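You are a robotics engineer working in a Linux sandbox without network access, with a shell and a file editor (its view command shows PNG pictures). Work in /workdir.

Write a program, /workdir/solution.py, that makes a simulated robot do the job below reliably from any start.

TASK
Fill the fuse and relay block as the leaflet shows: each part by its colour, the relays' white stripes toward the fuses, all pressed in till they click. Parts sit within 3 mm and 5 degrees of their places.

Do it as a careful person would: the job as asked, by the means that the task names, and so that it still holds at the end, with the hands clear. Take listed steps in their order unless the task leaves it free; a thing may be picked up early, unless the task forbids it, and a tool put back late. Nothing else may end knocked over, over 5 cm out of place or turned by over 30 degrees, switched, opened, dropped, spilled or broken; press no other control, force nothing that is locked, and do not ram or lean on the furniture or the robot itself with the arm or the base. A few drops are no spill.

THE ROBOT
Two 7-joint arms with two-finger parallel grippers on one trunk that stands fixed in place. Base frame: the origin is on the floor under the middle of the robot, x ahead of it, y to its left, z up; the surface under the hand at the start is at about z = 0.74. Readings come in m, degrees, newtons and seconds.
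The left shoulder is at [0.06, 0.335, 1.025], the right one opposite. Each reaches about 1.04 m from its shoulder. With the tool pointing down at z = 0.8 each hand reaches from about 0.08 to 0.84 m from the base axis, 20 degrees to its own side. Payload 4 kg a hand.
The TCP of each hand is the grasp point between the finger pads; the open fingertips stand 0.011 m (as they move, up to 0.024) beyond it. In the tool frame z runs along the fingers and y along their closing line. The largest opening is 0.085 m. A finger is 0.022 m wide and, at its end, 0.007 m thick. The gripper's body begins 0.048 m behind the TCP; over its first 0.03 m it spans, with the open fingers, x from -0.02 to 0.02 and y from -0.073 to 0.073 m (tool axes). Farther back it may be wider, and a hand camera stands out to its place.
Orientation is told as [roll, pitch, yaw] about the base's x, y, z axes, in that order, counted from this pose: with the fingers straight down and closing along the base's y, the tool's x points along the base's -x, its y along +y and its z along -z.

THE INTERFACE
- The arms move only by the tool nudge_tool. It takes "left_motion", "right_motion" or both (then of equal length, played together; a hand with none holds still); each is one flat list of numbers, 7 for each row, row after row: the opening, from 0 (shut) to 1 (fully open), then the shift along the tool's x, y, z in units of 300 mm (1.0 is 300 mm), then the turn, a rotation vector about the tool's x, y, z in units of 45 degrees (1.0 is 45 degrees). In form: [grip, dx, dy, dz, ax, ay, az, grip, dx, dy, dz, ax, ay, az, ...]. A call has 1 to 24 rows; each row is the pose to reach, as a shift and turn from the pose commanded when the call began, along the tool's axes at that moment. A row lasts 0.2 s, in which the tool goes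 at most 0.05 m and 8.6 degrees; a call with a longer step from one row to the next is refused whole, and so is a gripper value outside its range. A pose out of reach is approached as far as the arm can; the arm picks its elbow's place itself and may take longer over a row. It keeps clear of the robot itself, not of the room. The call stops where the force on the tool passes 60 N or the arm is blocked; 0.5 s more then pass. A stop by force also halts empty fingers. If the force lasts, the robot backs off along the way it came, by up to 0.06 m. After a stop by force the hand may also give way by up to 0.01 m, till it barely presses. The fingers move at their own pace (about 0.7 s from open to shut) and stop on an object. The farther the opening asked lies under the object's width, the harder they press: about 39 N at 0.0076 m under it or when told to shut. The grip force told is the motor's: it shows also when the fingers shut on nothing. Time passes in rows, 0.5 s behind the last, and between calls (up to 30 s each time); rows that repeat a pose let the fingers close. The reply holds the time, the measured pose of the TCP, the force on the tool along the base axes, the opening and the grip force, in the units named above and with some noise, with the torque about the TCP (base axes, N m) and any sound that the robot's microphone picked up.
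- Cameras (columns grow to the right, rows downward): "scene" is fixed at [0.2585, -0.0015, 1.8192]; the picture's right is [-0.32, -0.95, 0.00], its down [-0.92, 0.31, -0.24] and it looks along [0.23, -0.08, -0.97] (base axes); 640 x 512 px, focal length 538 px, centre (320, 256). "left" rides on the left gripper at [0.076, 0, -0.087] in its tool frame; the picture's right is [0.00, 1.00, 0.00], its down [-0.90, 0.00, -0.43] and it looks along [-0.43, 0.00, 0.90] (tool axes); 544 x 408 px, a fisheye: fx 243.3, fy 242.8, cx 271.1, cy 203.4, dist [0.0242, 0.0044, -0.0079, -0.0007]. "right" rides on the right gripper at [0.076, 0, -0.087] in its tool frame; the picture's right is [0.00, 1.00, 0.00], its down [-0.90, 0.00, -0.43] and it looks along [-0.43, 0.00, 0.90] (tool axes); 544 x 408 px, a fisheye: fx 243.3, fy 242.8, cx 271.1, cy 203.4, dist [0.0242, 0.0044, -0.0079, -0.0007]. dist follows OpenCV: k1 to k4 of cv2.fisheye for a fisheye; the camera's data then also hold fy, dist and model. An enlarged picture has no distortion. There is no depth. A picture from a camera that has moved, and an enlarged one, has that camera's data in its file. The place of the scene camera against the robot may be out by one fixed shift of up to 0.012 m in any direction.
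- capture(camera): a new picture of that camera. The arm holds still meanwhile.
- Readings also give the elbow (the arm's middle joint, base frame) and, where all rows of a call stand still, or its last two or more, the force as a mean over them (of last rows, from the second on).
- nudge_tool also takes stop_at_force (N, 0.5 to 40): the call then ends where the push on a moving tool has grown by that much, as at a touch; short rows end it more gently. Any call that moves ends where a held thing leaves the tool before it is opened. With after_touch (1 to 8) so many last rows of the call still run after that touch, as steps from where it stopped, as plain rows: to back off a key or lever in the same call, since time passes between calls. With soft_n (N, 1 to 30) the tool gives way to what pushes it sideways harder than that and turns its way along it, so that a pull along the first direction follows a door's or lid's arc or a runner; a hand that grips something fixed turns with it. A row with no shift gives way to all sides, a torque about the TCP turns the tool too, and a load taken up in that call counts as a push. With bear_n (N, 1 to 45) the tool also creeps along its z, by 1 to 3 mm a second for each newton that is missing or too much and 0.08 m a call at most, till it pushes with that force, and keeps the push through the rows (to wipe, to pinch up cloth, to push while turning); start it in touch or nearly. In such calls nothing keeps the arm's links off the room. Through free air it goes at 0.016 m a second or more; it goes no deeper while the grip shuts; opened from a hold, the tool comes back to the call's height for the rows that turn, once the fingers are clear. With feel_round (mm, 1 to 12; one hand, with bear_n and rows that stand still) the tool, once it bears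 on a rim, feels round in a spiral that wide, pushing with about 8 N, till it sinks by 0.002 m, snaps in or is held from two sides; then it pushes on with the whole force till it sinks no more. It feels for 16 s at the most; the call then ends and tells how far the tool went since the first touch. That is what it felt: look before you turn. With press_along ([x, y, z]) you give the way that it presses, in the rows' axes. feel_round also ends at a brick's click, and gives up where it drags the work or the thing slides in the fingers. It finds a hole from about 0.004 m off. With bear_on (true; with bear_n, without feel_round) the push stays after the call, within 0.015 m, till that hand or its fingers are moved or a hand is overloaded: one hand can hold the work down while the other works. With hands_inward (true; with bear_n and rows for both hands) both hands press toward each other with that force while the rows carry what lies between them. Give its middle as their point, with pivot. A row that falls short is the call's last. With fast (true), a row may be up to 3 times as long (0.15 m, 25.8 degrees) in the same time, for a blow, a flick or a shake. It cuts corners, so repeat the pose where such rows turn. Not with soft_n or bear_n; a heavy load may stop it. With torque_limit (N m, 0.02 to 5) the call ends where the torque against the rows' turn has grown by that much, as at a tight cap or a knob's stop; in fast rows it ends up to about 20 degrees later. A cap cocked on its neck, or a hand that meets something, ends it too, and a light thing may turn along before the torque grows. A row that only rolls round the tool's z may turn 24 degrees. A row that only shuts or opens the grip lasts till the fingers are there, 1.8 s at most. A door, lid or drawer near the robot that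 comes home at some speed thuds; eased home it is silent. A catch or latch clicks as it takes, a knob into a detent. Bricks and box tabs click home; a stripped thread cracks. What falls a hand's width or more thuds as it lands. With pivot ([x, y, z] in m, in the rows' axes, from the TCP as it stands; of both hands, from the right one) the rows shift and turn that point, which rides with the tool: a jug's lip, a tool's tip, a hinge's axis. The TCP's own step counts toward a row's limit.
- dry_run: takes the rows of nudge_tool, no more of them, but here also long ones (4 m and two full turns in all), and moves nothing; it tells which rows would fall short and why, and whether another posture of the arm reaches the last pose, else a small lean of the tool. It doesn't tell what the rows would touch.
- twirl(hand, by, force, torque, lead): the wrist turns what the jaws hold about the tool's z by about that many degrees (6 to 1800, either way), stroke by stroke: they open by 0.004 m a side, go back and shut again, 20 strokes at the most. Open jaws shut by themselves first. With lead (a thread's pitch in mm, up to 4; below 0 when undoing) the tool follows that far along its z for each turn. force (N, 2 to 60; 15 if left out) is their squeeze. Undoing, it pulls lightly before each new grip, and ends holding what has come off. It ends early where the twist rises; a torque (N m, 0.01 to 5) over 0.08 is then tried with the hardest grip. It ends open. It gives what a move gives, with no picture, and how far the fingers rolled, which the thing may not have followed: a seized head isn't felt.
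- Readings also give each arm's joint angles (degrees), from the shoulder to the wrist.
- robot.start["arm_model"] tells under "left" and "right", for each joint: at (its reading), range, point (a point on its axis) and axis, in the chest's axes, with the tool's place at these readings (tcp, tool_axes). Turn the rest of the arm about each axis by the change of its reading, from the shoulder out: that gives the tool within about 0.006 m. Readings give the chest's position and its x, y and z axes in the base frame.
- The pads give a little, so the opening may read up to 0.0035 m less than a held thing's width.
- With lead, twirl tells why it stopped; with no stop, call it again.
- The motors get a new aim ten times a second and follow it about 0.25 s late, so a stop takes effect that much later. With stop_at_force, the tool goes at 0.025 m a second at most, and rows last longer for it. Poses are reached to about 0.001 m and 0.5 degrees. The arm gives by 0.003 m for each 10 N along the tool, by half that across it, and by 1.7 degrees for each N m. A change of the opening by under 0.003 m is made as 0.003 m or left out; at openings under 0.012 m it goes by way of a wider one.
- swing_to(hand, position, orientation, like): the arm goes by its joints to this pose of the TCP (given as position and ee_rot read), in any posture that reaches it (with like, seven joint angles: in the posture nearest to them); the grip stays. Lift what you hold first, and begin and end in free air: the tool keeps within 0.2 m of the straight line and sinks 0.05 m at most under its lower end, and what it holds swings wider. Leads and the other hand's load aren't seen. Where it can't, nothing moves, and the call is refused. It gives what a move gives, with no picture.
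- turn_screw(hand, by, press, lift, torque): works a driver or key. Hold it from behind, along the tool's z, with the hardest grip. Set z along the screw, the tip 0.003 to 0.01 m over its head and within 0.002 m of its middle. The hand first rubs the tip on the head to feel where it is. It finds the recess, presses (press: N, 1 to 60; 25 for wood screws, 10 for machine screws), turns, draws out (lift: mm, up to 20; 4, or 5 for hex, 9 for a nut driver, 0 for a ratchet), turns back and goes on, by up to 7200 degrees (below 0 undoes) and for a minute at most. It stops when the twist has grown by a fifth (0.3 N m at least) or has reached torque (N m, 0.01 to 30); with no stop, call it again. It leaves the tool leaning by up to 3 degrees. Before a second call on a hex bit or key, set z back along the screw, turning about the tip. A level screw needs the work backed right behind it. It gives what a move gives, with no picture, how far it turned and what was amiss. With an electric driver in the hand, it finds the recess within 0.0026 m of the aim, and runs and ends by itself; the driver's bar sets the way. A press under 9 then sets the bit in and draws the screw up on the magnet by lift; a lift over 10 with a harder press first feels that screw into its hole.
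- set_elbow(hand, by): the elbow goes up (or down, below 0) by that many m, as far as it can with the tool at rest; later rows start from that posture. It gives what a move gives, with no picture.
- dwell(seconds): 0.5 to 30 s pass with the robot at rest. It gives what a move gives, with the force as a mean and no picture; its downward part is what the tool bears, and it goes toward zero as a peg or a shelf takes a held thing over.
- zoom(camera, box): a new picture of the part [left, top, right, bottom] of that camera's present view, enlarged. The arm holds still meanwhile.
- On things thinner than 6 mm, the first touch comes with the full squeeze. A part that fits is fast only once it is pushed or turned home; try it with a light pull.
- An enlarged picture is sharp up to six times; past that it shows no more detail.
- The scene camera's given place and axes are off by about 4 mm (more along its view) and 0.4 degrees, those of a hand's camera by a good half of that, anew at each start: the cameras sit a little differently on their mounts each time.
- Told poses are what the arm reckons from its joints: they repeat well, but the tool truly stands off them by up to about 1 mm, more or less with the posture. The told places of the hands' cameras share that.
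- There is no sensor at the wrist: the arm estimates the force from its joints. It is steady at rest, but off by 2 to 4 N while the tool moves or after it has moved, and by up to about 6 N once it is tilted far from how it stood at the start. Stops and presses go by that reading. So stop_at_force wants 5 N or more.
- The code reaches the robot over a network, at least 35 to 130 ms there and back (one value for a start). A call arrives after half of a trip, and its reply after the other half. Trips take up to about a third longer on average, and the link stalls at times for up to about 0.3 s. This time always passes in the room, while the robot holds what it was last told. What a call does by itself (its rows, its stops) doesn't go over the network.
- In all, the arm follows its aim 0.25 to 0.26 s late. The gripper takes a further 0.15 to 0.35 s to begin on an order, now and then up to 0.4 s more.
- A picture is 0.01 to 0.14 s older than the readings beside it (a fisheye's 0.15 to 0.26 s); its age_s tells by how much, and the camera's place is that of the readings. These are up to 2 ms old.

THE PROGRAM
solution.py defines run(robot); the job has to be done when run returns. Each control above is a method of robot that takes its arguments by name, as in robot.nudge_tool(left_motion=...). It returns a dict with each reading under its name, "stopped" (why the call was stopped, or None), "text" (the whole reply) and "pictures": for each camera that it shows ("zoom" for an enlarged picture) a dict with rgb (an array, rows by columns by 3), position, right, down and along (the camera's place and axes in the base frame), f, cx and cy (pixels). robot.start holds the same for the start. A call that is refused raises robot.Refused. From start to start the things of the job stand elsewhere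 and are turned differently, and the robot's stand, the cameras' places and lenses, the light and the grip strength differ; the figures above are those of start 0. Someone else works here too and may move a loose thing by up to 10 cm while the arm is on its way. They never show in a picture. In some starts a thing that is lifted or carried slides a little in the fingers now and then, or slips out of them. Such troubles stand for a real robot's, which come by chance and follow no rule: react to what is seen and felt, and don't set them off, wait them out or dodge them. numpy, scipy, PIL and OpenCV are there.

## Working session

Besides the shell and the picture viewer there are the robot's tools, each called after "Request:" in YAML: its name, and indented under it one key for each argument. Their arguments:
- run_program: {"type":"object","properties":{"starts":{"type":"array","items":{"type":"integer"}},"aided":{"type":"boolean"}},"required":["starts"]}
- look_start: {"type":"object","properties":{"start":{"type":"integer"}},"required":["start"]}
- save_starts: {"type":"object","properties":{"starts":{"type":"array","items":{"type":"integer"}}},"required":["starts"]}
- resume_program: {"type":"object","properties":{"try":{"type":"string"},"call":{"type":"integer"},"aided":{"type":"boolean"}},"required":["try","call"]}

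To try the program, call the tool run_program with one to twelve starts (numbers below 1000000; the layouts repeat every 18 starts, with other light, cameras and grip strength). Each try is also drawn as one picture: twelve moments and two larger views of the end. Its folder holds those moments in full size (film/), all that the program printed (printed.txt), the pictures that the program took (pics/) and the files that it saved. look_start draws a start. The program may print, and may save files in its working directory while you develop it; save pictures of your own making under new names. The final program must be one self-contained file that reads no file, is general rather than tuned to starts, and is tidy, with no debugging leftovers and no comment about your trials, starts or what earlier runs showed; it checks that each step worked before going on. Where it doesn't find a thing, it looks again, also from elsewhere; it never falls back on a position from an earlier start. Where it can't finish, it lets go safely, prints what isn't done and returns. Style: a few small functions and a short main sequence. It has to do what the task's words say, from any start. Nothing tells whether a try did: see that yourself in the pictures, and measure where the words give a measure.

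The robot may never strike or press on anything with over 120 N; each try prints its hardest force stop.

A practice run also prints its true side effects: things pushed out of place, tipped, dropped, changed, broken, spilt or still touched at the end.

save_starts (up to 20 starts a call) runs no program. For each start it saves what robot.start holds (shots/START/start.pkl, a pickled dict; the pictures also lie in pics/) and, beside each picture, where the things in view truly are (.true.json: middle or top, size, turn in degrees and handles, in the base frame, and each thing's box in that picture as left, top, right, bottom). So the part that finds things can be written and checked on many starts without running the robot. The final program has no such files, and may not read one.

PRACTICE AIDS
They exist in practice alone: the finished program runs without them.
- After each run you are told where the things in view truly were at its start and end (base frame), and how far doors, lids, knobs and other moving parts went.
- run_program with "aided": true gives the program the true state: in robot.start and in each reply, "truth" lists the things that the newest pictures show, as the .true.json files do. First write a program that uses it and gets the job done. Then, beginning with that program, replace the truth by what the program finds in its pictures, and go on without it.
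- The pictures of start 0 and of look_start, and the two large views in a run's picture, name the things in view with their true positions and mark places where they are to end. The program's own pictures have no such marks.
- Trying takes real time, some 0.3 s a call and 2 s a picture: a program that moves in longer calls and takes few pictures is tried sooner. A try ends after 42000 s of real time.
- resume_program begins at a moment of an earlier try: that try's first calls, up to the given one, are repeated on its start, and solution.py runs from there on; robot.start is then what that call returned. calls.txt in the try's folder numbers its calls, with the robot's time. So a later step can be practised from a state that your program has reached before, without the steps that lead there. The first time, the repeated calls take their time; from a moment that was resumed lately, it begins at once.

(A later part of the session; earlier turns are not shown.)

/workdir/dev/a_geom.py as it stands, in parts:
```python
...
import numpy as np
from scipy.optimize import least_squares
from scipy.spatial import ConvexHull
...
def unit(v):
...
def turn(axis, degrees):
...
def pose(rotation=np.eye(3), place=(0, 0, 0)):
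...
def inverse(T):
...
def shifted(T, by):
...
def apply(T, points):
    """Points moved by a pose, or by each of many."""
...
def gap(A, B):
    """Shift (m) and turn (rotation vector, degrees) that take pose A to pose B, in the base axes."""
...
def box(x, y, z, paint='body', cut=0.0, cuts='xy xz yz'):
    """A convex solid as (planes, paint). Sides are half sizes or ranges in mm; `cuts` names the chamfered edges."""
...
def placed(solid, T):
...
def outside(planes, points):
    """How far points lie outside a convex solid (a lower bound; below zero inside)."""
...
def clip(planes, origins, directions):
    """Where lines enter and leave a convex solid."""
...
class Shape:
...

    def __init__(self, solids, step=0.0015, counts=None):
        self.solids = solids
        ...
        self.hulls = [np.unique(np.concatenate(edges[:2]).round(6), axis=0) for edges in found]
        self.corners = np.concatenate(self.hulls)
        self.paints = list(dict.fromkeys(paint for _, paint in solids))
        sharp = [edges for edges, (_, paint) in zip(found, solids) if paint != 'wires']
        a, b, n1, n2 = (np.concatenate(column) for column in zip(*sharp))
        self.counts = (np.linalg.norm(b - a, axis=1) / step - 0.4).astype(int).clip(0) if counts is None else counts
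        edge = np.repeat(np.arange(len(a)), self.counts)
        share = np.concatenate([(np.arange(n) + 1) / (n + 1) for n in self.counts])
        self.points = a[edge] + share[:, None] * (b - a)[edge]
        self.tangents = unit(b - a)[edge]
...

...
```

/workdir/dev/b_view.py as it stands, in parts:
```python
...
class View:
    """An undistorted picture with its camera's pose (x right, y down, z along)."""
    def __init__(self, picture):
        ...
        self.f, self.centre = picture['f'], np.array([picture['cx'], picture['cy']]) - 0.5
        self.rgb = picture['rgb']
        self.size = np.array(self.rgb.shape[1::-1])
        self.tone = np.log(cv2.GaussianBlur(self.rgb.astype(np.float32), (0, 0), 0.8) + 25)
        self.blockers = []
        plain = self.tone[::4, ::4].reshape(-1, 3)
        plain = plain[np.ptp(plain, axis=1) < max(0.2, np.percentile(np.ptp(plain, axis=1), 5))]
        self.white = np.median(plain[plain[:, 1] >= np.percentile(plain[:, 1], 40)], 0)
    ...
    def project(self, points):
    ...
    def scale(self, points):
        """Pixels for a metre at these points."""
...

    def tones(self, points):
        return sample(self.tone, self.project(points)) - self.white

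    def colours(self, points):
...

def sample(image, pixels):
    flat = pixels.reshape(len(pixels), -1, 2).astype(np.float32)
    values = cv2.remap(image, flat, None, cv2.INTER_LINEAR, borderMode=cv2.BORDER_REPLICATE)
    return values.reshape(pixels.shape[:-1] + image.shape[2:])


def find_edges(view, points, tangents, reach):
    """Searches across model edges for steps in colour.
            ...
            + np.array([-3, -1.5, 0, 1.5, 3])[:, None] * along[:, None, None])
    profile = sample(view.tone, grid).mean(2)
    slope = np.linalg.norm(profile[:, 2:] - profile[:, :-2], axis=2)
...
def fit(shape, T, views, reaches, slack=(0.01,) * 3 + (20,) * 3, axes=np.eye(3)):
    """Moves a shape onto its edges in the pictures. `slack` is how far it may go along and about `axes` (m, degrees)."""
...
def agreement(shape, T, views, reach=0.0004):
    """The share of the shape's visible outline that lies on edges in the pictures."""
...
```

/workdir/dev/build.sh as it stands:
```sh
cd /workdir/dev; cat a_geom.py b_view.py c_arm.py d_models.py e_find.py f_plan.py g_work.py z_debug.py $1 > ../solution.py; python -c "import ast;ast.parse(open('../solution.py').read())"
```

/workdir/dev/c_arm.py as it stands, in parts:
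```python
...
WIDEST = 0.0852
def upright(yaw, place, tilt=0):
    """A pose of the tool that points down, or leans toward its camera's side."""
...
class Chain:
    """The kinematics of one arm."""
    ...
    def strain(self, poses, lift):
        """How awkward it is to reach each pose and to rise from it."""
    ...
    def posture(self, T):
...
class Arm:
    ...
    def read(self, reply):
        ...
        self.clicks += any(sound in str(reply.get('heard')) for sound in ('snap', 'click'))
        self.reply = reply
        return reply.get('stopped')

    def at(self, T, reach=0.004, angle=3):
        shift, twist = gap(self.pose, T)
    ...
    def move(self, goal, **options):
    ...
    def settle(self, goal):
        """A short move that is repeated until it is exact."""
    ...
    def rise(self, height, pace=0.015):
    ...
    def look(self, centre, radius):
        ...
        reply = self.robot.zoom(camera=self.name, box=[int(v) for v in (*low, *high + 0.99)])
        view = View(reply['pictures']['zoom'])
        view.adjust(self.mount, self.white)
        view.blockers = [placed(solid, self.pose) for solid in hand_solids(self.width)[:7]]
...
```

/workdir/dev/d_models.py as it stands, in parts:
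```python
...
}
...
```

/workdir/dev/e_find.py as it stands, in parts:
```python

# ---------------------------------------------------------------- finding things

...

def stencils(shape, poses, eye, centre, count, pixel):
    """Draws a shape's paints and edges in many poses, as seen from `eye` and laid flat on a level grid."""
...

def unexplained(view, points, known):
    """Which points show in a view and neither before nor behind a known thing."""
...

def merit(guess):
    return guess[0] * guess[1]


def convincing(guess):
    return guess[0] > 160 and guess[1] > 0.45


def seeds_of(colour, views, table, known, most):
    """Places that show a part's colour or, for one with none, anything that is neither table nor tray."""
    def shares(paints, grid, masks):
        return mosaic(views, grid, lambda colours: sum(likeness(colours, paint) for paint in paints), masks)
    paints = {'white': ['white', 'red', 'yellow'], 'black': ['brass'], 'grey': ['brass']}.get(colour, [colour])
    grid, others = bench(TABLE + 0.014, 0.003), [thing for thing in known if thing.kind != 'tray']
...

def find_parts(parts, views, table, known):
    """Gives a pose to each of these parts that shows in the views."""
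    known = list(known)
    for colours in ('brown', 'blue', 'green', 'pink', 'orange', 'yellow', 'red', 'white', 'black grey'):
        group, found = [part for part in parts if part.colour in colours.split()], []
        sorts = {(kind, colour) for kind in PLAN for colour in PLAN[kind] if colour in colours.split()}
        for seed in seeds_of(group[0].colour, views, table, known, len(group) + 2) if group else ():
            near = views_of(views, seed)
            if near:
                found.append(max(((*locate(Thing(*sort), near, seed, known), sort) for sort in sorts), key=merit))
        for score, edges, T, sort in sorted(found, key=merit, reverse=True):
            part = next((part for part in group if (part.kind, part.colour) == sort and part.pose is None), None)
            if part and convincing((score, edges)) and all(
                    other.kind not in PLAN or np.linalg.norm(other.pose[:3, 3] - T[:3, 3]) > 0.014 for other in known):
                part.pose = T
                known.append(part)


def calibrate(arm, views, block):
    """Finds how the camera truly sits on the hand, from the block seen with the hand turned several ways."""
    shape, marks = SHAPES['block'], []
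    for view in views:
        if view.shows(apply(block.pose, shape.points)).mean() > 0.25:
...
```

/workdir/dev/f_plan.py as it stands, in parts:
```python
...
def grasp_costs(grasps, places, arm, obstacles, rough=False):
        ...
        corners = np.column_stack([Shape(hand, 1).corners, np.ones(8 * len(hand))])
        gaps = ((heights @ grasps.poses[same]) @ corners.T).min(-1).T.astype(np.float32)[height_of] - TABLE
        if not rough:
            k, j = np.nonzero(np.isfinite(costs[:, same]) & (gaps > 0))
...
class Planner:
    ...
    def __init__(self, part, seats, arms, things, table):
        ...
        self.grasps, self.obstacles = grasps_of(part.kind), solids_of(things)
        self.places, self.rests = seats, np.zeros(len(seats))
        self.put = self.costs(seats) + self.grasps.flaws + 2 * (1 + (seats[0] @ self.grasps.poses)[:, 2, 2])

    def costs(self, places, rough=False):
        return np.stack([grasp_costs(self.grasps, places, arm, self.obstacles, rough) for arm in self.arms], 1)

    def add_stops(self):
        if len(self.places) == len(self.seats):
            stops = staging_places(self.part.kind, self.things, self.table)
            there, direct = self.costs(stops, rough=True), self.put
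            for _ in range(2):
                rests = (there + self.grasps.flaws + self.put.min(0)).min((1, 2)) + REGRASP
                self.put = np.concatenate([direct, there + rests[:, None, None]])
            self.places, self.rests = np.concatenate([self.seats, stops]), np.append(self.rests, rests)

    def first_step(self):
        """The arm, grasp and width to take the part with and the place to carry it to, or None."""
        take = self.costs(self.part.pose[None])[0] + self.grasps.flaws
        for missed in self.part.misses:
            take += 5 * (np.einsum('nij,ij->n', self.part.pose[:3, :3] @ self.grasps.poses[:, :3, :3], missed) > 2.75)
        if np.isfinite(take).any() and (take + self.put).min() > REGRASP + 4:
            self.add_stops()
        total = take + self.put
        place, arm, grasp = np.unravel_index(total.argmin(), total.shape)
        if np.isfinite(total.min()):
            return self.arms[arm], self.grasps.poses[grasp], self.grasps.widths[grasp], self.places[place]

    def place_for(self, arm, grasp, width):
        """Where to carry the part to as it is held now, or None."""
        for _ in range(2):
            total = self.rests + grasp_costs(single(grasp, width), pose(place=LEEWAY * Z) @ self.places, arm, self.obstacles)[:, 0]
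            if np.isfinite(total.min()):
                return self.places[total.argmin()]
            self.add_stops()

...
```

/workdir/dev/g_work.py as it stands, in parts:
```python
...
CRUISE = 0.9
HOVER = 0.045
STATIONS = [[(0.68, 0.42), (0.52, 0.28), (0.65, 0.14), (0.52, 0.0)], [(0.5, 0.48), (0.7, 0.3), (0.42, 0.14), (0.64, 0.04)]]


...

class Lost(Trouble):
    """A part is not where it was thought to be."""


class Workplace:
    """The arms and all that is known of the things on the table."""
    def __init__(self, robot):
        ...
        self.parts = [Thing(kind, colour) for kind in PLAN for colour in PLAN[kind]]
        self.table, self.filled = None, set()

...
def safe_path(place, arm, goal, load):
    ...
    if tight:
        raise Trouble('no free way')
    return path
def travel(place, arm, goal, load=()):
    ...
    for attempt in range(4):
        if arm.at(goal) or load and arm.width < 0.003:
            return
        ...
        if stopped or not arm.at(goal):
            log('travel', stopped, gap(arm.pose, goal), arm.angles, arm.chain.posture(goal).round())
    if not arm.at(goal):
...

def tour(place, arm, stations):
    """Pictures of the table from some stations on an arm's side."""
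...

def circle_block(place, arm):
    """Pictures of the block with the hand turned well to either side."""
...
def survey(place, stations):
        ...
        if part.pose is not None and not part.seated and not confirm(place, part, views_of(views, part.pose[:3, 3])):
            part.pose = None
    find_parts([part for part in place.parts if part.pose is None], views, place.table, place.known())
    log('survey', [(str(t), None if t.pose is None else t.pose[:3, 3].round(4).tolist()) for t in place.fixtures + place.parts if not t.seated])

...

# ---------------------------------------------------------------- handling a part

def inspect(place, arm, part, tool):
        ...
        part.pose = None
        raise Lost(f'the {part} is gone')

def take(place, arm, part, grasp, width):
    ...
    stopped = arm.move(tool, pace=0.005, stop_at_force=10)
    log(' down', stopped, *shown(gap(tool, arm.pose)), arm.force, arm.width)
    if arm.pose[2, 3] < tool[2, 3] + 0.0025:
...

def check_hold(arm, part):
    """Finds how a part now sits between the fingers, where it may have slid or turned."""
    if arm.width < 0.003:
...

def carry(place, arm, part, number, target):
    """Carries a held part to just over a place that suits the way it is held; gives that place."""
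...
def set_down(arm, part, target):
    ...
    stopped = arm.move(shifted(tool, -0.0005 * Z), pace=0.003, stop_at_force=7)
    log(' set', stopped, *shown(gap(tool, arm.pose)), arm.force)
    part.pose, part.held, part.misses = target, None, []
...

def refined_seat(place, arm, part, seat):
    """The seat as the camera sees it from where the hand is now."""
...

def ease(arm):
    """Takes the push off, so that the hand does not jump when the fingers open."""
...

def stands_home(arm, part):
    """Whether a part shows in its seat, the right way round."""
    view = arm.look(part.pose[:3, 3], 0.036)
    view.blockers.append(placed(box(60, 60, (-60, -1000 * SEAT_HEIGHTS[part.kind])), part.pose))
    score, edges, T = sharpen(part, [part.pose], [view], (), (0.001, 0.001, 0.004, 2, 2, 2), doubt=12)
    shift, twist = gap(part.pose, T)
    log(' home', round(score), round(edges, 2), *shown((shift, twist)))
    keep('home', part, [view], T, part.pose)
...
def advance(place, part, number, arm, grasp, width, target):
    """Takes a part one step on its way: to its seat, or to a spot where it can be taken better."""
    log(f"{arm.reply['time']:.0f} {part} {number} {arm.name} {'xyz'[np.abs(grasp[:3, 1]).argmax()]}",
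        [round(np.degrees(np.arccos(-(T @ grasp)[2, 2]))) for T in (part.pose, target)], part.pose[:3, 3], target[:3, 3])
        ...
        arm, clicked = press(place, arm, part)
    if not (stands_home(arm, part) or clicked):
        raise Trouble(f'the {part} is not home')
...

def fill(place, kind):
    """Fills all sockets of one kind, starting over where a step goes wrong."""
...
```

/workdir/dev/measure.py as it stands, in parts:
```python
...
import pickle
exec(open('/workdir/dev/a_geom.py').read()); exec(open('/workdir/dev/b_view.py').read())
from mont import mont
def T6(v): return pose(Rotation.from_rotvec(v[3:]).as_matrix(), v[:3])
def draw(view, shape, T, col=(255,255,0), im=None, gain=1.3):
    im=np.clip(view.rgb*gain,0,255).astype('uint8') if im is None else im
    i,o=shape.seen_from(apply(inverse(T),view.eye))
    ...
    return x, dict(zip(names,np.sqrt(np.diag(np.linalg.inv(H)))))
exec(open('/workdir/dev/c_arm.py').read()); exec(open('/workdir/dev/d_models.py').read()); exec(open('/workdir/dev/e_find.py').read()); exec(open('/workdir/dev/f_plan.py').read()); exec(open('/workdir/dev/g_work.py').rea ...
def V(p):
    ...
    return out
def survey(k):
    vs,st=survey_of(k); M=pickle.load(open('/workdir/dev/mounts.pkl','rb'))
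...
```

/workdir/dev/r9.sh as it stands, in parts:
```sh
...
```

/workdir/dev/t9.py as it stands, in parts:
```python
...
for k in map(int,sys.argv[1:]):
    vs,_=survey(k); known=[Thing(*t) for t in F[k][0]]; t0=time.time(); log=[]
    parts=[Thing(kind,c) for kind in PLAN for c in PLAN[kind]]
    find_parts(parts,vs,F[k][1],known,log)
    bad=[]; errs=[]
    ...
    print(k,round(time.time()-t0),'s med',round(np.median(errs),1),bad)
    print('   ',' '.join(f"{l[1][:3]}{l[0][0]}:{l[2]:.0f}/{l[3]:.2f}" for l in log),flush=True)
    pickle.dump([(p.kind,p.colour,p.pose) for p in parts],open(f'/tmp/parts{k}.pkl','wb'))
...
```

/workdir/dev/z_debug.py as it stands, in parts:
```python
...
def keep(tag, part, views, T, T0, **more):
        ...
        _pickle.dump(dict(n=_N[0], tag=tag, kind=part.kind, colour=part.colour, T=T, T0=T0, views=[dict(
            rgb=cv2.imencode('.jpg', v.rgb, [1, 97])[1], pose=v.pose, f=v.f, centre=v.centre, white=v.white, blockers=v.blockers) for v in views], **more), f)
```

```bash
cd /workdir/dev; cat > m6.py <<'E'
exec(open('measure.py').read())
import tracemalloc,time,glob,json,types,resource,sys
from PIL import Image
tracemalloc.start()
def stage(n,f):
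    tracemalloc.reset_peak(); t=time.time(); r=f(); print(n,'%.1fs'%(time.time()-t),[round(v/1e6) for v in tracemalloc.get_traced_memory()],resource.getrusage(0).ru_maxrss//1000,flush=True); return r
def pics():
    out=[]
    for f in sorted(glob.glob('/workdir/runs/016_start62/pics/*zoom.json')):
        d=json.load(open(f)); d['rgb']=np.array(Image.open(f[:-4]+'png').convert('RGB')); out.append(View(d))
    return out
vs=stage('views',pics); print(len(vs),[int(v.f) for v in vs])
table=stage('table',lambda:find_table(vs[:24])); things=[]
for kind,colour in (('block','black'),('tray','tan'),('tray','tan'),('leaflet','white')):
    t=Thing(kind,colour); stage(kind,lambda:find_fixture(t,vs if things else vs[:24],table,things)); things.append(t)
parts=[Thing(kind,c) for kind in PLAN for c in PLAN[kind]]
stage('parts',lambda:find_parts(parts,vs,table,things))
st=pickle.load(open(glob.glob(f'/workdir/runs/01[34]_start26/survey.pkl')[0],'rb'))['start']
arms=[types.SimpleNamespace(name=n,side=s,chain=Chain(st['arm_model'][n],pose(np.array(st['chest axes']).T,st['chest position']))) for n,s in(('left',1),('right',-1))]
for kind in PLAN:
    p=[p for p in parts if p.kind==kind][-1]
    print(len(stage('grasps',lambda:grasps_of(kind)).poses),len(grasps_of(kind).samples))
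    P=stage('planner',lambda:Planner(p,seats_of(kind,0,things[0].pose),arms,things+[q for q in parts if q is not p and q.pose is not None],table))
    stage('stops',P.add_stops); print(len(P.places)); stage('first',P.first_step)
E
python m6.py
```

```text
views 0.5s [143, 146] 255
32 [442, 540, 532, 525, 540, 443, 477, 551, 521, 532, 541, 443, 441, 545, 532, 520, 538, 446, 480, 554, 522, 522, 538, 446, 515, 555, 681, 768, 552, 516, 763, 680]
table 0.0s [143, 144] 257
block 2.7s [143, 326] 459
tray 0.9s [143, 218] 459
tray 1.0s [143, 218] 459
leaflet 3.2s [143, 488] 677
parts 38.2s [143, 989] 1096
grasps 4.7s [147, 160] 1096
23240 288
planner 0.3s [147, 165] 1096
stops 2.8s [259, 538] 1096
301
first 0.4s [259, 371] 1096
grasps 4.4s [261, 269] 1096
14680 288
planner 0.4s [261, 279] 1096
stops 1.2s [177, 249] 1096
122Traceback (most recent call last):
  File "/workdir/dev/m6.py", line 24, in <module>
    stage('stops',P.add_stops); print(len(P.places)); stage('first',P.first_step)
                                                      ~~~~~^^^^^^^^^^^^^^^^^^^^^^
  File "/workdir/dev/m6.py", line 6, in stage
    tracemalloc.reset_peak(); t=time.time(); r=f(); print(n,'%.1fs'%(time.time()-t),[round(v/1e6) for v in tracemalloc.get_traced_memory()],resource.getrusage(0).ru_maxrss//1000,flush=True); return r
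                                               ~^^
  File "<string>", line 129, in first_step
TypeError: 'NoneType' object is not subscriptable
```

```bash
cd /workdir/dev; mkdir -p old; cp ?_*.py old/; python - <<'E'
import re
def sub(f,a,b,n=1):
    s=open(f).read(); assert s.count(a)>=1,(f,a); open(f,'w').write(s.replace(a,b) if n==0 else s.replace(a,b,n))
# views: 16-bit tone
sub('b_view.py',"""        self.rgb = picture['rgb']
        self.size = np.array(self.rgb.shape[1::-1])
        self.tone = np.log(cv2.GaussianBlur(self.rgb.astype(np.float32), (0, 0), 0.8) + 25)
        self.blockers = []
        plain = self.tone[::4, ::4].reshape(-1, 3)
""","""        tone = np.log(cv2.GaussianBlur(picture['rgb'].astype(np.float32), (0, 0), 0.8) + 25)
        self.image, self.size, self.blockers = (1e4 * tone).astype(np.uint16), np.array(tone.shape[1::-1]), []
        plain = tone[::4, ::4].reshape(-1, 3)
""")
sub('b_view.py',"""    def tones(self, points):
        return sample(self.tone, self.project(points)) - self.white
""","""    def sample(self, pixels):
        flat = pixels.reshape(len(pixels), -1, 2).astype(np.float32)
        values = cv2.remap(self.image, flat, None, cv2.INTER_LINEAR, borderMode=cv2.BORDER_REPLICATE)
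        return values.reshape(*pixels.shape[:-1], 3) * np.float32(1e-4) - self.white

    def tones(self, points):
        return self.sample(self.project(points))
""")
sub('b_view.py',"""def sample(image, pixels):
    flat = pixels.reshape(len(pixels), -1, 2).astype(np.float32)
    values = cv2.remap(image, flat, None, cv2.INTER_LINEAR, borderMode=cv2.BORDER_REPLICATE)
    return values.reshape(pixels.shape[:-1] + image.shape[2:])


""","")
sub('b_view.py',"profile = sample(view.tone, grid).mean(2)","profile = view.sample(grid).mean(2)")
s=open('e_find.py').read()
a=s.index('def stencils('); b=s.index('def unexplained(')
s=s[:a]+'''def laid_flat(points, eye):
    """Where the lines of sight to some points meet the plane z = 0."""
    return eye[:2] + (points[..., :2] - eye[:2]) * eye[2] / np.maximum(eye[2] - points[..., 2:], 0.3 * eye[2])


def stencils(shape, poses, eye, count, pixel):
    """Draws a shape's paints and edges in many poses, as seen from `eye` and laid flat on a grid in the plane z = 0."""
    canvas = np.zeros((len(poses), 2 * count, 2 * count, 4), np.uint8)
    heights = ((eye - poses[:, :3, 3]) * poses[:, :3, 2]).sum(1)
    outlines = [(16 * (2 * laid_flat(apply(poses, hull), eye) / pixel + count - 0.5)).round().astype(np.int32)
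                for hull in shape.hulls]
    depths = [np.maximum(hull[:, 2].min() - heights, heights - hull[:, 2].max()) for hull in shape.hulls]
    inks = [tuple(255 * (paint == other) for other in shape.paints) for _, paint in shape.solids]
    for k, order in enumerate(np.argsort(depths, 0)[::-1].T):
        for solid in order:
            cv2.fillConvexPoly(canvas[k], cv2.convexHull(outlines[solid][k]), inks[solid], shift=4)
    sheet = cv2.resize(canvas.reshape(-1, 2 * count, 4), None, fx=0.5, fy=0.5, interpolation=cv2.INTER_AREA)
    sheet = sheet[..., :len(shape.paints)] / np.float32(255)
    return np.dstack([sheet, edge_field(sheet, 0.5)]).reshape(len(poses), -1)


def evidence(thing, view, grid, pixel, known):
    """What each point of a grid says for each of a thing's paints, and for an edge."""
    paints, colours, counts = SHAPES[thing.kind].paints, view.colours(grid), unexplained(view, grid, known)
    gains = [likeness(colours, thing.colour if paint == 'body' else paint) for paint in paints]
    gains = [gain - max(0.4, (gain * counts).sum() / (counts.sum() + 1), paint == 'steel') for gain, paint in zip(gains, paints)]
    edges = edge_field(view.tones(grid), 0.1) * max(0.6, 0.0015 / pixel)
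    return (np.dstack([*gains, edges]) * counts[..., None]).astype(np.float32)


def votes(thing, poses, views, centre, pixel, span=0, known=()):
    """Scores (mm²) of a thing in many poses, each shifted over the level by up to `span` grid steps."""
    shape, total = SHAPES[thing.kind], np.zeros((len(poses), 2 * span + 1, 2 * span + 1))
    for view in views:
        plane = pose(Rotation.align_vectors(Z if span else unit(view.eye - centre), Z)[0].as_matrix(), centre)
        local, eye = inverse(plane) @ poses, apply(inverse(plane), view.eye)
        count = 2 * int(min(np.abs(laid_flat(apply(local, shape.corners), eye)).max(), 3 * shape.radius) / pixel + 3)
        maps = evidence(thing, view, apply(plane, level_grid(np.zeros(3), count + 2 * span, pixel)), pixel, known)
        windows = np.lib.stride_tricks.sliding_window_view(maps, (count, count, maps.shape[2]))
        for batch in np.array_split(np.arange(len(poses)), min(len(poses), len(poses) * count ** 2 // 300000 + 1)):
            drawn = stencils(shape, local[batch], eye, count, pixel)
            for k, row in enumerate(windows):
                total[batch, k] += drawn @ row.reshape(len(row), -1).T
    return total.reshape(len(poses), -1) * (1000 * pixel) ** 2 / len(views)


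'''+s[b:]
s=s.replace("return guess[0] > 160 and guess[1] > 0.45","return guess[0] > 130 and guess[1] > 0.45")
open('e_find.py','w').write(s)
sub('a_geom.py',"        self.corners = np.concatenate(self.hulls)\n","        self.corners = np.concatenate(self.hulls)\n        self.radius = np.linalg.norm(self.corners, axis=1).max()\n")
sub('a_geom.py',"def __init__(self, solids, step=0.0015, counts=None):","def __init__(self, solids, step=0.0015):")
sub('a_geom.py',"""        self.counts = (np.linalg.norm(b - a, axis=1) / step - 0.4).astype(int).clip(0) if counts is None else counts
        edge = np.repeat(np.arange(len(a)), self.counts)
        share = np.concatenate([(np.arange(n) + 1) / (n + 1) for n in self.counts])
""","""        counts = (np.linalg.norm(b - a, axis=1) / step - 0.4).astype(int).clip(0)
        edge = np.repeat(np.arange(len(a)), counts)
        share = np.concatenate([(np.arange(n) + 1) / (n + 1) for n in counts])
""")
# planner
sub('f_plan.py',"""        gaps = ((heights @ grasps.poses[same]) @ corners.T).min(-1).T.astype(np.float32)[height_of] - TABLE
""","""        gaps = np.float32([(height @ grasps.poses[same] @ corners.T).min(1) - TABLE for height in heights])[height_of]
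""")
s=open('f_plan.py').read()
a=s.index("        self.places, self.rests = seats, np.zeros"); b=s.index("    def place_for(")
s=s[:a]+'''        self.places, self.rests = seats, np.zeros(len(seats))
        self.puts = list(self.costs(seats) + self.grasps.flaws + 2 * (1 + (seats[0] @ self.grasps.poses)[:, 2, 2]))

    def costs(self, places, rough=False):
        return np.stack([grasp_costs(self.grasps, places, arm, self.obstacles, rough) for arm in self.arms], 1)

    def onward(self):
        """For each arm and grasp, the cost of the best way on to the seat."""
        return functools.reduce(np.minimum, (put + rest for put, rest in zip(self.puts, self.rests)))

    def add_stops(self):
        if len(self.places) == len(self.seats):
            stops = staging_places(self.part.kind, self.things, self.table)
            for first in range(0, len(stops), 30):
                self.puts += list(self.costs(stops[first:first + 30], rough=True).astype(np.float16))
            self.places = np.concatenate([self.seats, stops])
            for _ in range(2):
                onward = self.onward() + self.grasps.flaws + REGRASP
                self.rests = np.append(self.rests[:len(self.seats)], [(put + onward).min() for put in self.puts[len(self.seats):]])

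    def first_step(self):
        """The arm, grasp and width to take the part with and the place to carry it to, or None."""
        take = self.costs(self.part.pose[None])[0] + self.grasps.flaws
        for missed in self.part.misses:
            take += 5 * (np.einsum('nij,ij->n', self.part.pose[:3, :3] @ self.grasps.poses[:, :3, :3], missed) > 2.75)
        if np.isfinite(take).any() and (take + self.onward()).min() > REGRASP + 4:
            self.add_stops()
        total = take + self.onward()
        arm, grasp = np.unravel_index(total.argmin(), total.shape)
        place = self.places[np.argmin([put[arm, grasp] for put in self.puts] + self.rests)]
        if np.isfinite(total.min()):
            return self.arms[arm], self.grasps.poses[grasp], self.grasps.widths[grasp], place

'''+s[b:]
open('f_plan.py','w').write(s)
sub('measure.py',"    im=np.clip(view.rgb*gain,0,255)","    im=np.clip(rgb_of(view)*gain,0,255)")
sub('measure.py',"def draw(","def rgb_of(v): return np.clip(np.exp(v.image*1e-4)-25,0,255).astype('uint8')\ndef draw(")
sub('z_debug.py',"cv2.imencode('.jpg', v.rgb, [1, 97])[1]","cv2.imencode('.jpg', np.clip(np.exp(v.image * 1e-4) - 24.5, 0, 255).astype('uint8'), [1, 97])[1]")
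sub('m6.py',"p=[p for p in parts if p.kind==kind][-1]","p=[p for p in parts if p.kind==kind and p.pose is not None][-1]")
E
python m6.py; python - <<'E'
import json,glob
f=glob.glob('/workdir/shots/0/pics/*scene.true.json')[0]; d=json.load(open(f)); print(str(d)[:700])
E
```

```text
views 0.6s [57, 65] 165
32 [442, 540, 532, 525, 540, 443, 477, 551, 521, 532, 541, 443, 441, 545, 532, 520, 538, 446, 480, 554, 522, 522, 538, 446, 515, 555, 681, 768, 552, 516, 763, 680]
table 0.0s [57, 59] 167
block 5.4s [58, 84] 193
tray 1.9s [58, 76] 193
tray 1.5s [58, 75] 193
leaflet 10.2s [58, 82] 215
parts 54.2s [58, 97] 215
grasps 4.7s [61, 75] 215
23240 288
planner 0.3s [62, 80] 215
stops 3.2s [90, 107] 232
301
first 0.4s [90, 110] 235
grasps 4.4s [92, 101] 235
14680 288
planner 0.4s [93, 110] 235
stops 1.1s [71, 85] 235
122
first 0.3s [71, 79] 235
grasps 4.4s [74, 84] 235
16940 288
planner 0.6s [74, 105] 235
stops 3.2s [87, 101] 235
302
first 0.3s [87, 93] 235
grasps 3.1s [89, 98] 235
14616 192
planner 0.6s [90, 117] 247
stops 0.8s [76, 85] 247
122
first 0.2s [76, 82] 247
{'time_s': 0.0, 'things': [{'name': 'black cube relay', 'centre': [0.549, 0.368, 0.754], 'size': [0.028, 0.028, 0.038], 'yaw': -132.0, 'tilt': 90, 'foot_top_z': [0.74, 0.768]}, {'name': 'blue cube relay', 'centre': [0.711, 0.345, 0.754], 'size': [0.028, 0.028, 0.038], 'yaw': -122.0, 'tilt': 90, 'foot_top_z': [0.74, 0.768], 'box': [84, 219, 106, 229]}, {'name': 'grey cube relay', 'centre': [0.591, 0.19, 0.766], 'size': [0.028, 0.028, 0.038], 'yaw': -91.0, 'tilt': 0, 'foot_top_z': [0.747, 0.785], 'box': [170, 247, 190, 266]}, {'name': 'black cube relay', 'centre': [0.647, 0.189, 0.766], 'size': [0.028, 0.028, 0.038], 'yaw': -91.0, 'tilt': 0, 'foot_top_z': [0.747, 0.785], 'box': [164, 222, 183,
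```

```bash
cd /workdir/dev; python - <<'E'
def sub(f,a,b):
    s=open(f).read(); assert s.count(a)==1,(f,a,s.count(a)); open(f,'w').write(s.replace(a,b))
def between(f,a,b,new):
    s=open(f).read(); i=s.index(a); j=s.index(b,i) if b else len(s); open(f,'w').write(s[:i]+new+s[j:])
between('g_work.py','def refined_seat(','def ease(','''def block_mask(place):
    return placed(box(85, (-169, 121), (-45, -0.5)), place.block.pose)


def refined_seat(place, arm, part, seat):
    """The seat as the camera sees it from where the hand is now."""
    view = arm.look(seat[:3, 3], 0.07)
    view.blockers += [placed(solid, arm.pose @ part.held) for solid in BODIES[part.kind]]
    view.blockers += [solid for other in place.parts if other.seated for solid in other.solids(0.001)]
    T = fit(SHAPES['block'], place.block.pose, [view], [0.001, 0.001, 0.0005, 0.0003], (0.0005,) * 3 + (0.02, 0.02, 0.2))
    better = T @ inverse(place.block.pose) @ seat
    log(' block', round(agreement(SHAPES['block'], T, [view]), 2), *shown(gap(seat, better)))
    return better if agreement(SHAPES['block'], T, [view]) > 0.4 else seat


def insert(place, arm, part, seat):
    """Leads a held part into its socket, pushes it in as far as the fingers can and lets go; tells whether it clicked."""
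    aim, clicks = refined_seat(place, arm, part, seat), arm.clicks

    def above(height):
        return shifted(aim @ inverse(part.held), height * Z)

    def entered():
        return arm.clicks > clicks or arm.pose[2, 3] < above(ENTERED)[2, 3]

    def state():
        return *shown(gap(aim, arm.pose @ part.held)), arm.force, arm.clicks - clicks  # DEBUG
    for attempt in range(3):
        arm.settle(above(0.016))
        check_hold(place, arm, part)
        arm.settle(above(0.015))
        arm.move(above(0.007), pace=0.003)
        log(' in', *state())
        if attempt and not entered():
            arm.bear(12, rows=3, feel_round=3)
            log(' feel', *state())
        for force in (20, 35):
            if arm.clicks == clicks and arm.holds() and (force == 20 or entered()):
                arm.bear(force)
                log(' bear', force, *state())
        ease(arm)
        if arm.clicks == clicks:
            check_hold(place, arm, part)
        if entered():
            part.pose, part.held, part.misses = seat, None, []
            let_go(arm, arm.width + 0.001)
            return arm.clicks > clicks
        arm.rise(0.008)
    raise Trouble(f'the {part} does not find its socket')


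''')
between('g_work.py','def check_hold(','def carry(','''def check_hold(place, arm, part):
    """Finds how a part now sits between the fingers, where it may have slid or turned."""
    if not arm.holds():
        raise Trouble(f'the {part} slipped out')
    T, axes = arm.pose @ part.held, arm.pose[:3, :3]
    views = [arm.look(T[:3, 3], 0.036)]
    views[0].blockers.append(block_mask(place))
    guess = sharpen(part, [T], views, (), IN_HAND, axes, doubt=12)
    if guess[1] < 0.75:
        steps = np.arange(-0.012, 0.0121, 0.002)
        poses = np.array([pose(turn(axes[:, 1], angle) @ T[:3, :3], T[:3, 3] + axes @ [x, 0, z])
                          for angle in range(-30, 31, 10) for x in steps for z in steps])
        scores = votes(part, poses, views, T[:3, 3], 0.001)[:, 0]
        other = sharpen(part, poses[np.argsort(-scores)[:12]], views, (), IN_HAND, axes, doubt=12)
        guess = other if merit(other) > 1.05 * merit(guess) else guess
    log(' held', round(guess[0]), round(guess[1], 2), *shown([v @ axes for v in gap(T, guess[2])]), arm.width)
    keep('held', part, views, guess[2], T, tool=arm.pose)
    if guess[1] < 0.45:
        raise Trouble(f'the {part} does not show in the fingers')
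    part.held = inverse(arm.pose) @ guess[2]


''')
sub('g_work.py',"        check_hold(arm, part)\n        grasp,","        check_hold(place, arm, part)\n        grasp,")
sub('g_work.py',"HOVER = 0.045\n","HOVER = 0.045\nENTERED = 0.0083\n")
sub('g_work.py','''class Lost(Trouble):
    """A part is not where it was thought to be."""


''','')
s=open('g_work.py').read().replace('raise Lost(','raise Trouble('); open('g_work.py','w').write(s)
sub('g_work.py',"load and arm.width < 0.003:","load and not arm.holds():")
sub('g_work.py',"def stands_home(arm, part):","def stands_home(place, arm, part):")
sub('g_work.py',"    view.blockers.append(placed(box(60, 60, (-60, -1000 * SEAT_HEIGHTS[part.kind])), part.pose))\n","    view.blockers.append(block_mask(place))\n")
sub('g_work.py',"stands_home(arm, part) or","stands_home(place, arm, part) or")
sub('g_work.py',"    log(' home', round(score), round(edges, 2), *shown((shift, twist)))","    log(' home', round(score), round(edges, 2), *shown((shift, twist)), truly(arm, part.pose))")
sub('g_work.py',"""log(f"{arm.reply['time']:.0f} {part}""","""log(f"{max(a.reply['time'] for a in place.arms):.0f} {part}""")
between('g_work.py','def fill(',None,'''def empty_hands(place):
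    for part in place.parts:
        for arm in place.arms:
            if part.held is not None and arm.holds():
                put_away(place, arm, part)
        part.held = None


def fill(place, kind):
    """Fills all sockets of one kind. Where a step goes wrong, the table is looked over anew."""
    troubles = 0
    for _ in range(6 * len(PLAN[kind]) + 10):
        if all((kind, number) in place.filled for number in range(len(PLAN[kind]))) or troubles > 9:
            return
        try:
            if not place.surveyed:
                empty_hands(place)
                survey(place, STATIONS[troubles % 2])
            work_on(place, kind)
        except (Trouble, place.refused) as trouble:
            print(trouble)
            place.surveyed, troubles = False, troubles + 1


def run(robot):
    place = Workplace(robot)
    for kind in PLAN:
        fill(place, kind)
    try:
        empty_hands(place)
        for arm in place.arms:
            travel(place, arm, arm.home)
    except (Trouble, robot.Refused) as trouble:
        print(trouble)
    for kind in PLAN:
        for number, colour in enumerate(PLAN[kind]):
            if (kind, number) not in place.filled:
                print(f'Not done: the {colour} {kind} in socket {number + 1} of its row.')
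    log('END', len(place.filled), max(a.reply['time'] for a in place.arms), usage())
''')
sub('g_work.py',"self.table, self.filled = None, set()","self.table, self.filled, self.surveyed, self.refused = None, set(), False, robot.Refused")
sub('g_work.py',"    log('survey', [(str(t), None if t.pose is None else t.pose[:3, 3].round(4).tolist()) for t in place.fixtures + place.parts if not t.seated])",
"    place.surveyed = True\n    log('survey', 'missing', [str(t) for t in place.fixtures + place.parts if t.pose is None], usage())\n    dump(place, views)")
sub('g_work.py',"            log('travel', stopped, gap(arm.pose, goal), arm.angles, arm.chain.posture(goal).round())","            log('travel', str(stopped)[:70], arm.pose[:3, 3], *shown(gap(arm.pose, goal)), arm.angles, arm.chain.posture(goal).round())")
sub('g_work.py',"    log(' down', stopped,","    log(' down', bool(stopped),")
sub('g_work.py',"    log(' set', stopped,","    log(' set', bool(stopped),")
sub('c_arm.py',"    def at(self, T,","    def holds(self):\n        return self.opening == 0 and self.width > 0.003\n\n    def at(self, T,")
sub('c_arm.py',"        view = View(reply['pictures']['zoom'])\n","        heard(self, reply)\n        view = View(reply['pictures']['zoom'])\n")
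sub('c_arm.py',"        self.reply = reply\n","        self.reply = reply\n        heard(self, reply)\n")
E
cat >> z_debug.py <<'E'
def packed(views): return [dict(rgb=cv2.imencode('.jpg', np.clip(np.exp(v.image * 1e-4) - 24.5, 0, 255).astype('uint8'), [1, 97])[1], pose=v.pose, f=v.f, centre=v.centre, white=v.white, blockers=v.blockers) for v in views]
_S = [0]; _TRUTH = [None]
def dump(place, views):
    _S[0] += 1
    _pickle.dump(dict(views=packed(views), table=place.table, truth=_TRUTH[0], things=[(t.kind, t.colour, t.pose, t.seated) for t in place.fixtures + place.parts]), open('survey%d.pkl' % _S[0], 'wb'))
def heard(arm, reply):
    if reply.get('truth'): _TRUTH[0] = reply['truth']
    if 'zoom' in reply.get('pictures', {}) and not hasattr(arm, 'told'): arm.told = log('zoomkeys', list(reply))
    if reply.get('heard') and reply['heard'] != 'snap': log('HEARD', reply['heard'])
    elif reply.get('heard') and 'zoom' in reply.get('pictures', {}): log('HEARD in zoom', reply['heard'])
def truly(arm, T):
    t = _TRUTH[0] or []
    t = t['things'] if isinstance(t, dict) else t
    t = [x for x in t if np.linalg.norm(np.array(x.get('centre', [0, 0, 0]))[:2] - T[:2, 3]) < 0.015]
    return 'true %s %s %s' % (((t[0]['centre'] - T[:3, 3]) * 1e3).round(1), t[0]['yaw'], t[0].get('tilt')) if t else ''
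def usage():
    import resource; r = resource.getrusage(0); return '%dMB %ds' % (r.ru_maxrss // 1000, r.ru_utime + r.ru_stime)
E
cat >> measure.py <<'E'
def log(*a): pass
def keep(*a,**k): pass
def heard(*a): pass
def shown(g): return (np.asarray(g[0]) * 1e3).round(1), np.asarray(g[1]).round(1)
np.set_printoptions(precision=3, suppress=True, linewidth=250)
def unpack(p):
    v=V(dict(p,rgb=cv2.imdecode(p['rgb'],1))); v.white=p['white']; v.blockers=p['blockers']; return v
def rundir(run,start):
    return f'/workdir/runs/{run:03d}_start{start}'
def shots(run,start):
    f=open(rundir(run,start)+'/shots.pkl','rb'); out={}
    while True:
        try: d=pickle.load(f); out[d['n']]=d
        except Exception: return out
E
python - <<'E'
s=open('/workdir/dev/t9.py').read()
s=s.replace("find_parts(parts,vs,F[k][1],known,log)","find_parts(parts,vs,F[k][1],known)").replace("; log=[]","")
s=s[:s.index("    print('   ',")]+"    print('    ',sorted(round(sharpen(p,[p.pose],views_of(vs,p.pose[:3,3]),masks_at(p.pose[:3,3],known+[q for q in parts if q is not p and q.pose is not None]),LEANING)[0]) for p in parts if p.pose is not None)[:4],flush=True)\n"
open('/workdir/dev/t9.py','w').write(s)
E
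bash build.sh; bash r9.sh | paste - - | cut -c1-200
```

```text
0 49 s med 0.7 []	     [377, 379, 457, 518]
1 51 s med 0.6 []	     [291, 398, 445, 485]
2 60 s med 0.8 []	     [314, 327, 350, 357]
3 59 s med 0.7 []	     [308, 314, 426, 493]
4 51 s med 0.6 ['MISS red blade', 'red cartridge [249.8 -52.2   6.8] tilt 134/90']	     [406, 414, 451, 472]
5 50 s med 0.7 []	     [323, 374, 383, 405]
6 43 s med 0.6 []	     [358, 358, 360, 365]
7 53 s med 0.7 []	     [347, 359, 411, 419]
8 69 s med 0.5 []	     [353, 356, 370, 375]
9 51 s med 0.7 []	     [351, 412, 441, 479]
10 48 s med 0.7 []	     [357, 358, 378, 464]
11 59 s med 0.6 ['red blade [-1.9  0.1  0.7] tilt 90/90']	     [313, 381, 403, 440]
12 56 s med 0.7 []	     [315, 350, 372, 374]
13 58 s med 0.6 []	     [354, 375, 401, 491]
14 46 s med 0.6 []	     [329, 346, 350, 397]
15 50 s med 0.7 []	     [394, 401, 409, 412]
16 72 s med 0.5 []	     [383, 415, 423, 444]
17 57 s med 0.9 []	     [322, 370, 481, 482]
```

```bash
cd /workdir/dev; cat > t15.py <<'E'
exec(open('measure.py').read())
F=pickle.load(open('fixed2.pkl','rb')); k=4
vs,_=survey(k); known=[Thing(*t) for t in F[k][0]]
others=[Thing(*t) for t in pickle.load(open(f'parts/parts{k}.pkl','rb'))]; known+=[o for o in others if o.colour in 'brown blue green pink orange yellow'.split()]
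print([(t['kind'],t['centre'],t['tilt']) for t in truth_of(k) if t['colour']=='red'])
ims=[]
for seed in seeds_of('red',vs,F[k][1],known,4):
    near=views_of(vs,seed)
    for kind in ('blade','cartridge'):
        g=locate(Thing(kind,'red'),near,seed,known)
        if g[2] is None: continue
        print(seed,kind,round(g[0]),round(g[1],2),g[2][:3,3],round(np.degrees(np.arccos(g[2][2,2]))))
        for v in near[:4]:
            im=draw(v,SHAPES[kind],g[2]); c=v.project(g[2][:3,3]).astype(int); r=int(.035*v.scale(g[2][:3,3]))
            im=cv2.copyMakeBorder(im,r,r,r,r,0); c=c.clip(0,543); ims.append(cv2.resize(im[c[1]:c[1]+2*r,c[0]:c[0]+2*r],(200,200),interpolation=cv2.INTER_CUBIC))
mont(ims[:24],cols=8)
E
python t15.py
```

```text
[('blade', array([ 0.772, -0.34 ,  0.744]), 90.0), ('cartridge', array([ 0.519, -0.29 ,  0.75 ]), 90.0)]
[ 0.772 -0.34   0.754] blade 433 0.76 [ 0.777 -0.341  0.745] 87
[ 0.772 -0.34   0.754] cartridge 417 0.91 [ 0.769 -0.342  0.757] 134
[ 0.52  -0.289  0.754] blade 303 0.41 [ 0.518 -0.289  0.753] 96
[ 0.52  -0.289  0.754] cartridge 391 0.66 [ 0.518 -0.289  0.748] 91
```

View /workdir/pics/z0.png

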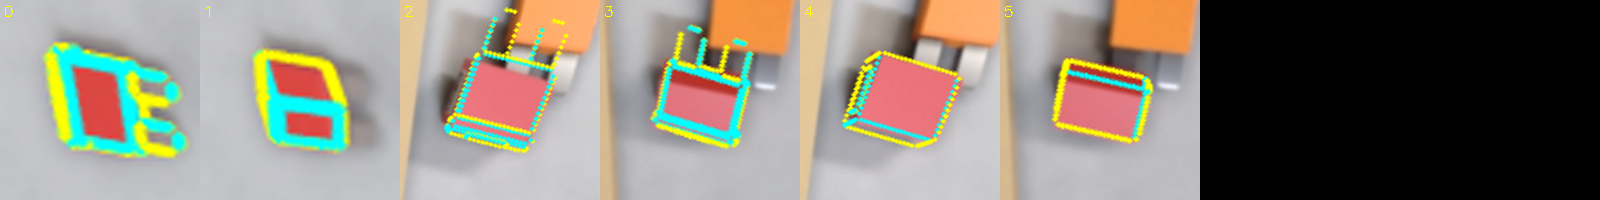

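```bash
cd /workdir/dev; cat > ed.py <<'E'
def sub(f,a,b):
    s=open(f).read(); assert s.count(a)==1,(f,a,s.count(a)); open(f,'w').write(s.replace(a,b))
def between(f,a,b,new):
    s=open(f).read(); i=s.index(a); j=s.index(b,i) if b else len(s); open(f,'w').write(s[:i]+new+s[j:])
E
python - <<'E'
from ed import *
between('e_find.py','def merit(','def seeds_of(','''def merit(guess):
    """How good a guess is: nothing, unless both the colours and the outline fit."""
    score, edges, _ = guess
    return score * edges if score > 130 and edges > 0.45 else 0


def rivals(part):
    """The sorts of parts that may be taken for this one, with its own."""
    colours = ('black', 'grey') if part.colour in ('black', 'grey') else (part.colour,)
    return sorted({(kind, colour) for kind in PLAN for colour in PLAN[kind] if colour in colours})


''')
between('e_find.py','def find_parts(','def calibrate(','''def find_parts(parts, views, table, known):
    """Gives a pose to each of these parts that shows in the views."""
    for colours in ('brown', 'blue', 'green', 'pink', 'orange', 'yellow', 'red', 'white', 'black grey'):
        group, sightings = [part for part in parts if part.colour in colours.split()], []
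        for seed in seeds_of(group[0].colour, views, table, known, len(group) + 2) if group else ():
            near = views_of(views, seed)
            found = {sort: locate(Thing(*sort), near, seed, known) for sort in {(part.kind, part.colour) for part in group} if near}
            if any(merit(guess) for guess in found.values()):
                sightings.append((max(found.values(), key=merit), [found[part.kind, part.colour] for part in group]))
        taken, distinct = [thing.pose[:3, 3] for thing in known if thing.kind in PLAN], []
        for (_, _, T), row in sorted(sightings, key=lambda sighting: -merit(sighting[0])):
            if all(np.linalg.norm(T[:3, 3] - other) > 0.014 for other in taken):
                taken.append(T[:3, 3])
                distinct.append(row)
        merits = np.reshape([[merit(guess) for guess in row] for row in distinct], (len(distinct), len(group)))
        for row, column in zip(*linear_sum_assignment(merits, maximize=True)):
            if merits[row, column]:
                group[column].pose = distinct[row][column][2]
                known = known + [group[column]]


''')
sub('a_geom.py','import least_squares','import least_squares, linear_sum_assignment')
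between('g_work.py','def tour(','def circle_block(','''def tour(place, arm):
    """Pictures of the table from stations on an arm's side, which lie a little elsewhere each time."""
    views = []
    arm.grip(WIDEST)
    for x, y in STATIONS + np.array([(0, 0), (-0.04, 0.03), (-0.02, -0.04)][place.surveys % 3]):
        station = upright(-90 * arm.side, (x, y * arm.side, 1.0))
        if np.isfinite(arm.chain.strain(station[None], 0)[0]):
            travel(place, arm, station)
            views += [arm.look(np.array([ahead, (y + 0.05) * arm.side, TABLE]), 0.13) for ahead in (0.4, 0.6, 0.8)]
    return views


''')
between('g_work.py','def survey(','# ------------------------------------------------------------'+'---- handling','''def find_block(place, seen):
    """Finds the table and the block in each arm's views, and sets both cameras right by the block."""
    block = Thing('block', 'black')
    place.table = find_table(seen[0] + seen[1])
    if not find_fixture(block, seen[0] + seen[1], place.table, []):
        raise Trouble('the block is not found')
    place.block.pose = block.pose
    find_fixture(place.fixtures[-1], seen[0] + seen[1], place.table, [block])
    for arm, own in zip(place.arms[::-1], seen[::-1]):
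        own += circle_block(place, arm)
        log('calibrated', calibrate(arm, own, block), arm.mount[:3, 3], Rotation.from_matrix(arm.mount[:3, :3]).as_rotvec(degrees=True))
    place.block.pose = fit(SHAPES['block'], block.pose, seen[0] + seen[1], [0.002, 0.001, 0.001, 0.0005], FLAT)


def survey(place):
    """Looks the whole table over and finds all that is not yet in its seat."""
    seen = [tour(place, arm) for arm in place.arms]
    place.surveys += 1
    if any(arm.white is None for arm in place.arms):
        find_block(place, seen)
    views, loose = seen[0] + seen[1], [part for part in place.parts if not part.seated]
    for number, fixture in enumerate(place.fixtures[1:], 1):
        find_fixture(fixture, views, place.table, [thing for thing in place.fixtures[:number] if thing.pose is not None])
    for part in loose:
        part.pose = None
    find_parts(loose, views, place.table, place.known())
    place.in_doubt = False
    log('survey', 'missing', [str(t) for t in place.fixtures + place.parts if t.pose is None], usage(), place.block.pose[:3, 3] * 1000, np.degrees(place.block.pose[1, 0]).round(2))
    dump(place, views)


def confirm(place, part, views):
    """Sets a loose part's pose right from close pictures; tells whether it is still about there."""
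    known, seed = place.known(part), part.pose[:3, 3]
    level = np.abs(part.pose[2, :3]).max() > np.cos(np.radians(3))
    guess = sharpen(part, [part.pose], views, masks_at(seed, known), LYING if level else LEANING, doubt=12)
    if guess[1] < 0.75 or not merit(guess):
        others = {sort: locate(Thing(*sort), views, seed, known) for sort in rivals(part)}
        sort = max(others, key=lambda sort: merit(others[sort]))
        if merit(others[sort]) > 1.1 * merit(guess):
            guess = others[sort] if sort == (part.kind, part.colour) else (0, 0, None)
    log(' seen', part, round(guess[0]), round(guess[1], 2), *(() if guess[2] is None else shown(gap(part.pose, guess[2]))))
    keep('seen', part, views, guess[2], part.pose)
    if merit(guess):
        part.pose = guess[2]
    return merit(guess) > 0


''')
sub('g_work.py',"STATIONS = [[(0.68, 0.42), (0.52, 0.28), (0.65, 0.14), (0.52, 0.0)], [(0.5, 0.48), (0.7, 0.3), (0.42, 0.14), (0.64, 0.04)]]",
"STATIONS = np.array([(0.48, 0.5), (0.68, 0.42), (0.52, 0.35), (0.68, 0.27), (0.45, 0.2), (0.65, 0.13), (0.5, 0.06), (0.6, -0.01)])")
sub('g_work.py',"self.table, self.filled, self.surveyed, self.refused = None, set(), False, robot.Refused","self.table, self.filled, self.surveys, self.in_doubt, self.refused = None, set(), 0, True, robot.Refused")
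sub('g_work.py',"""            if not place.surveyed:
                empty_hands(place)
                survey(place, STATIONS[troubles % 2])""","""            if place.in_doubt:
                empty_hands(place)
                survey(place)""")
sub('g_work.py',"place.surveyed, troubles = False, troubles + 1","place.in_doubt, troubles = True, troubles + 1")
sub('g_work.py',"""        part.pose = None
        raise Trouble(f'the {part} is gone')""","""        raise Trouble(f'the {part} is gone')""")
E
bash build.sh; export OMP_NUM_THREADS=1; python t9.py 4 & python t9.py 14; wait; python - <<'E'
exec(open('/workdir/dev/measure.py').read())
import glob,re
st=pickle.load(open(glob.glob(f'/workdir/runs/01[34]_start26/survey.pkl')[0],'rb'))['start']
c=Chain(st['arm_model']['left'],pose(np.array(st['chest axes']).T,st['chest position']))
print(c.strain(np.array([upright(-90,(x,y,1.0)) for x,y in STATIONS]),0))
F=pickle.load(open('/workdir/dev/fixed2.pkl','rb'))
for k in (0,5,11): print([round(-outside(F[k][1],np.array(p)),3) for p in ((.35,0,0),(.35,.3,0),(.35,-.3,0),(.5,.55,0),(.5,-.55,0),(.85,.4,0))])
P=np.array([t['centre'] for k in range(18) for t in truth_of(k)]); print(P.min(0),P.max(0))
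E
```

```text
14 44 s med 0.6 []
     [329, 346, 350, 397]
4 48 s med 0.7 ['red cartridge [-0.6  1.1 -2.2] tilt 91/90']
     [344, 406, 414, 420]
[0.    0.023 0.    0.017 0.    0.021 0.    0.197]
[np.float64(0.1), np.float64(0.1), np.float64(0.1), np.float64(0.032), np.float64(0.09), np.float64(0.144)]
[np.float64(0.1), np.float64(0.1), np.float64(0.1), np.float64(0.082), np.float64(0.079), np.float64(0.144)]
[np.float64(0.083), np.float64(0.08), np.float64(0.084), np.float64(0.082), np.float64(0.018), np.float64(0.144)]
[ 0.374 -0.534  0.744] [0.881 0.529 0.772]
```

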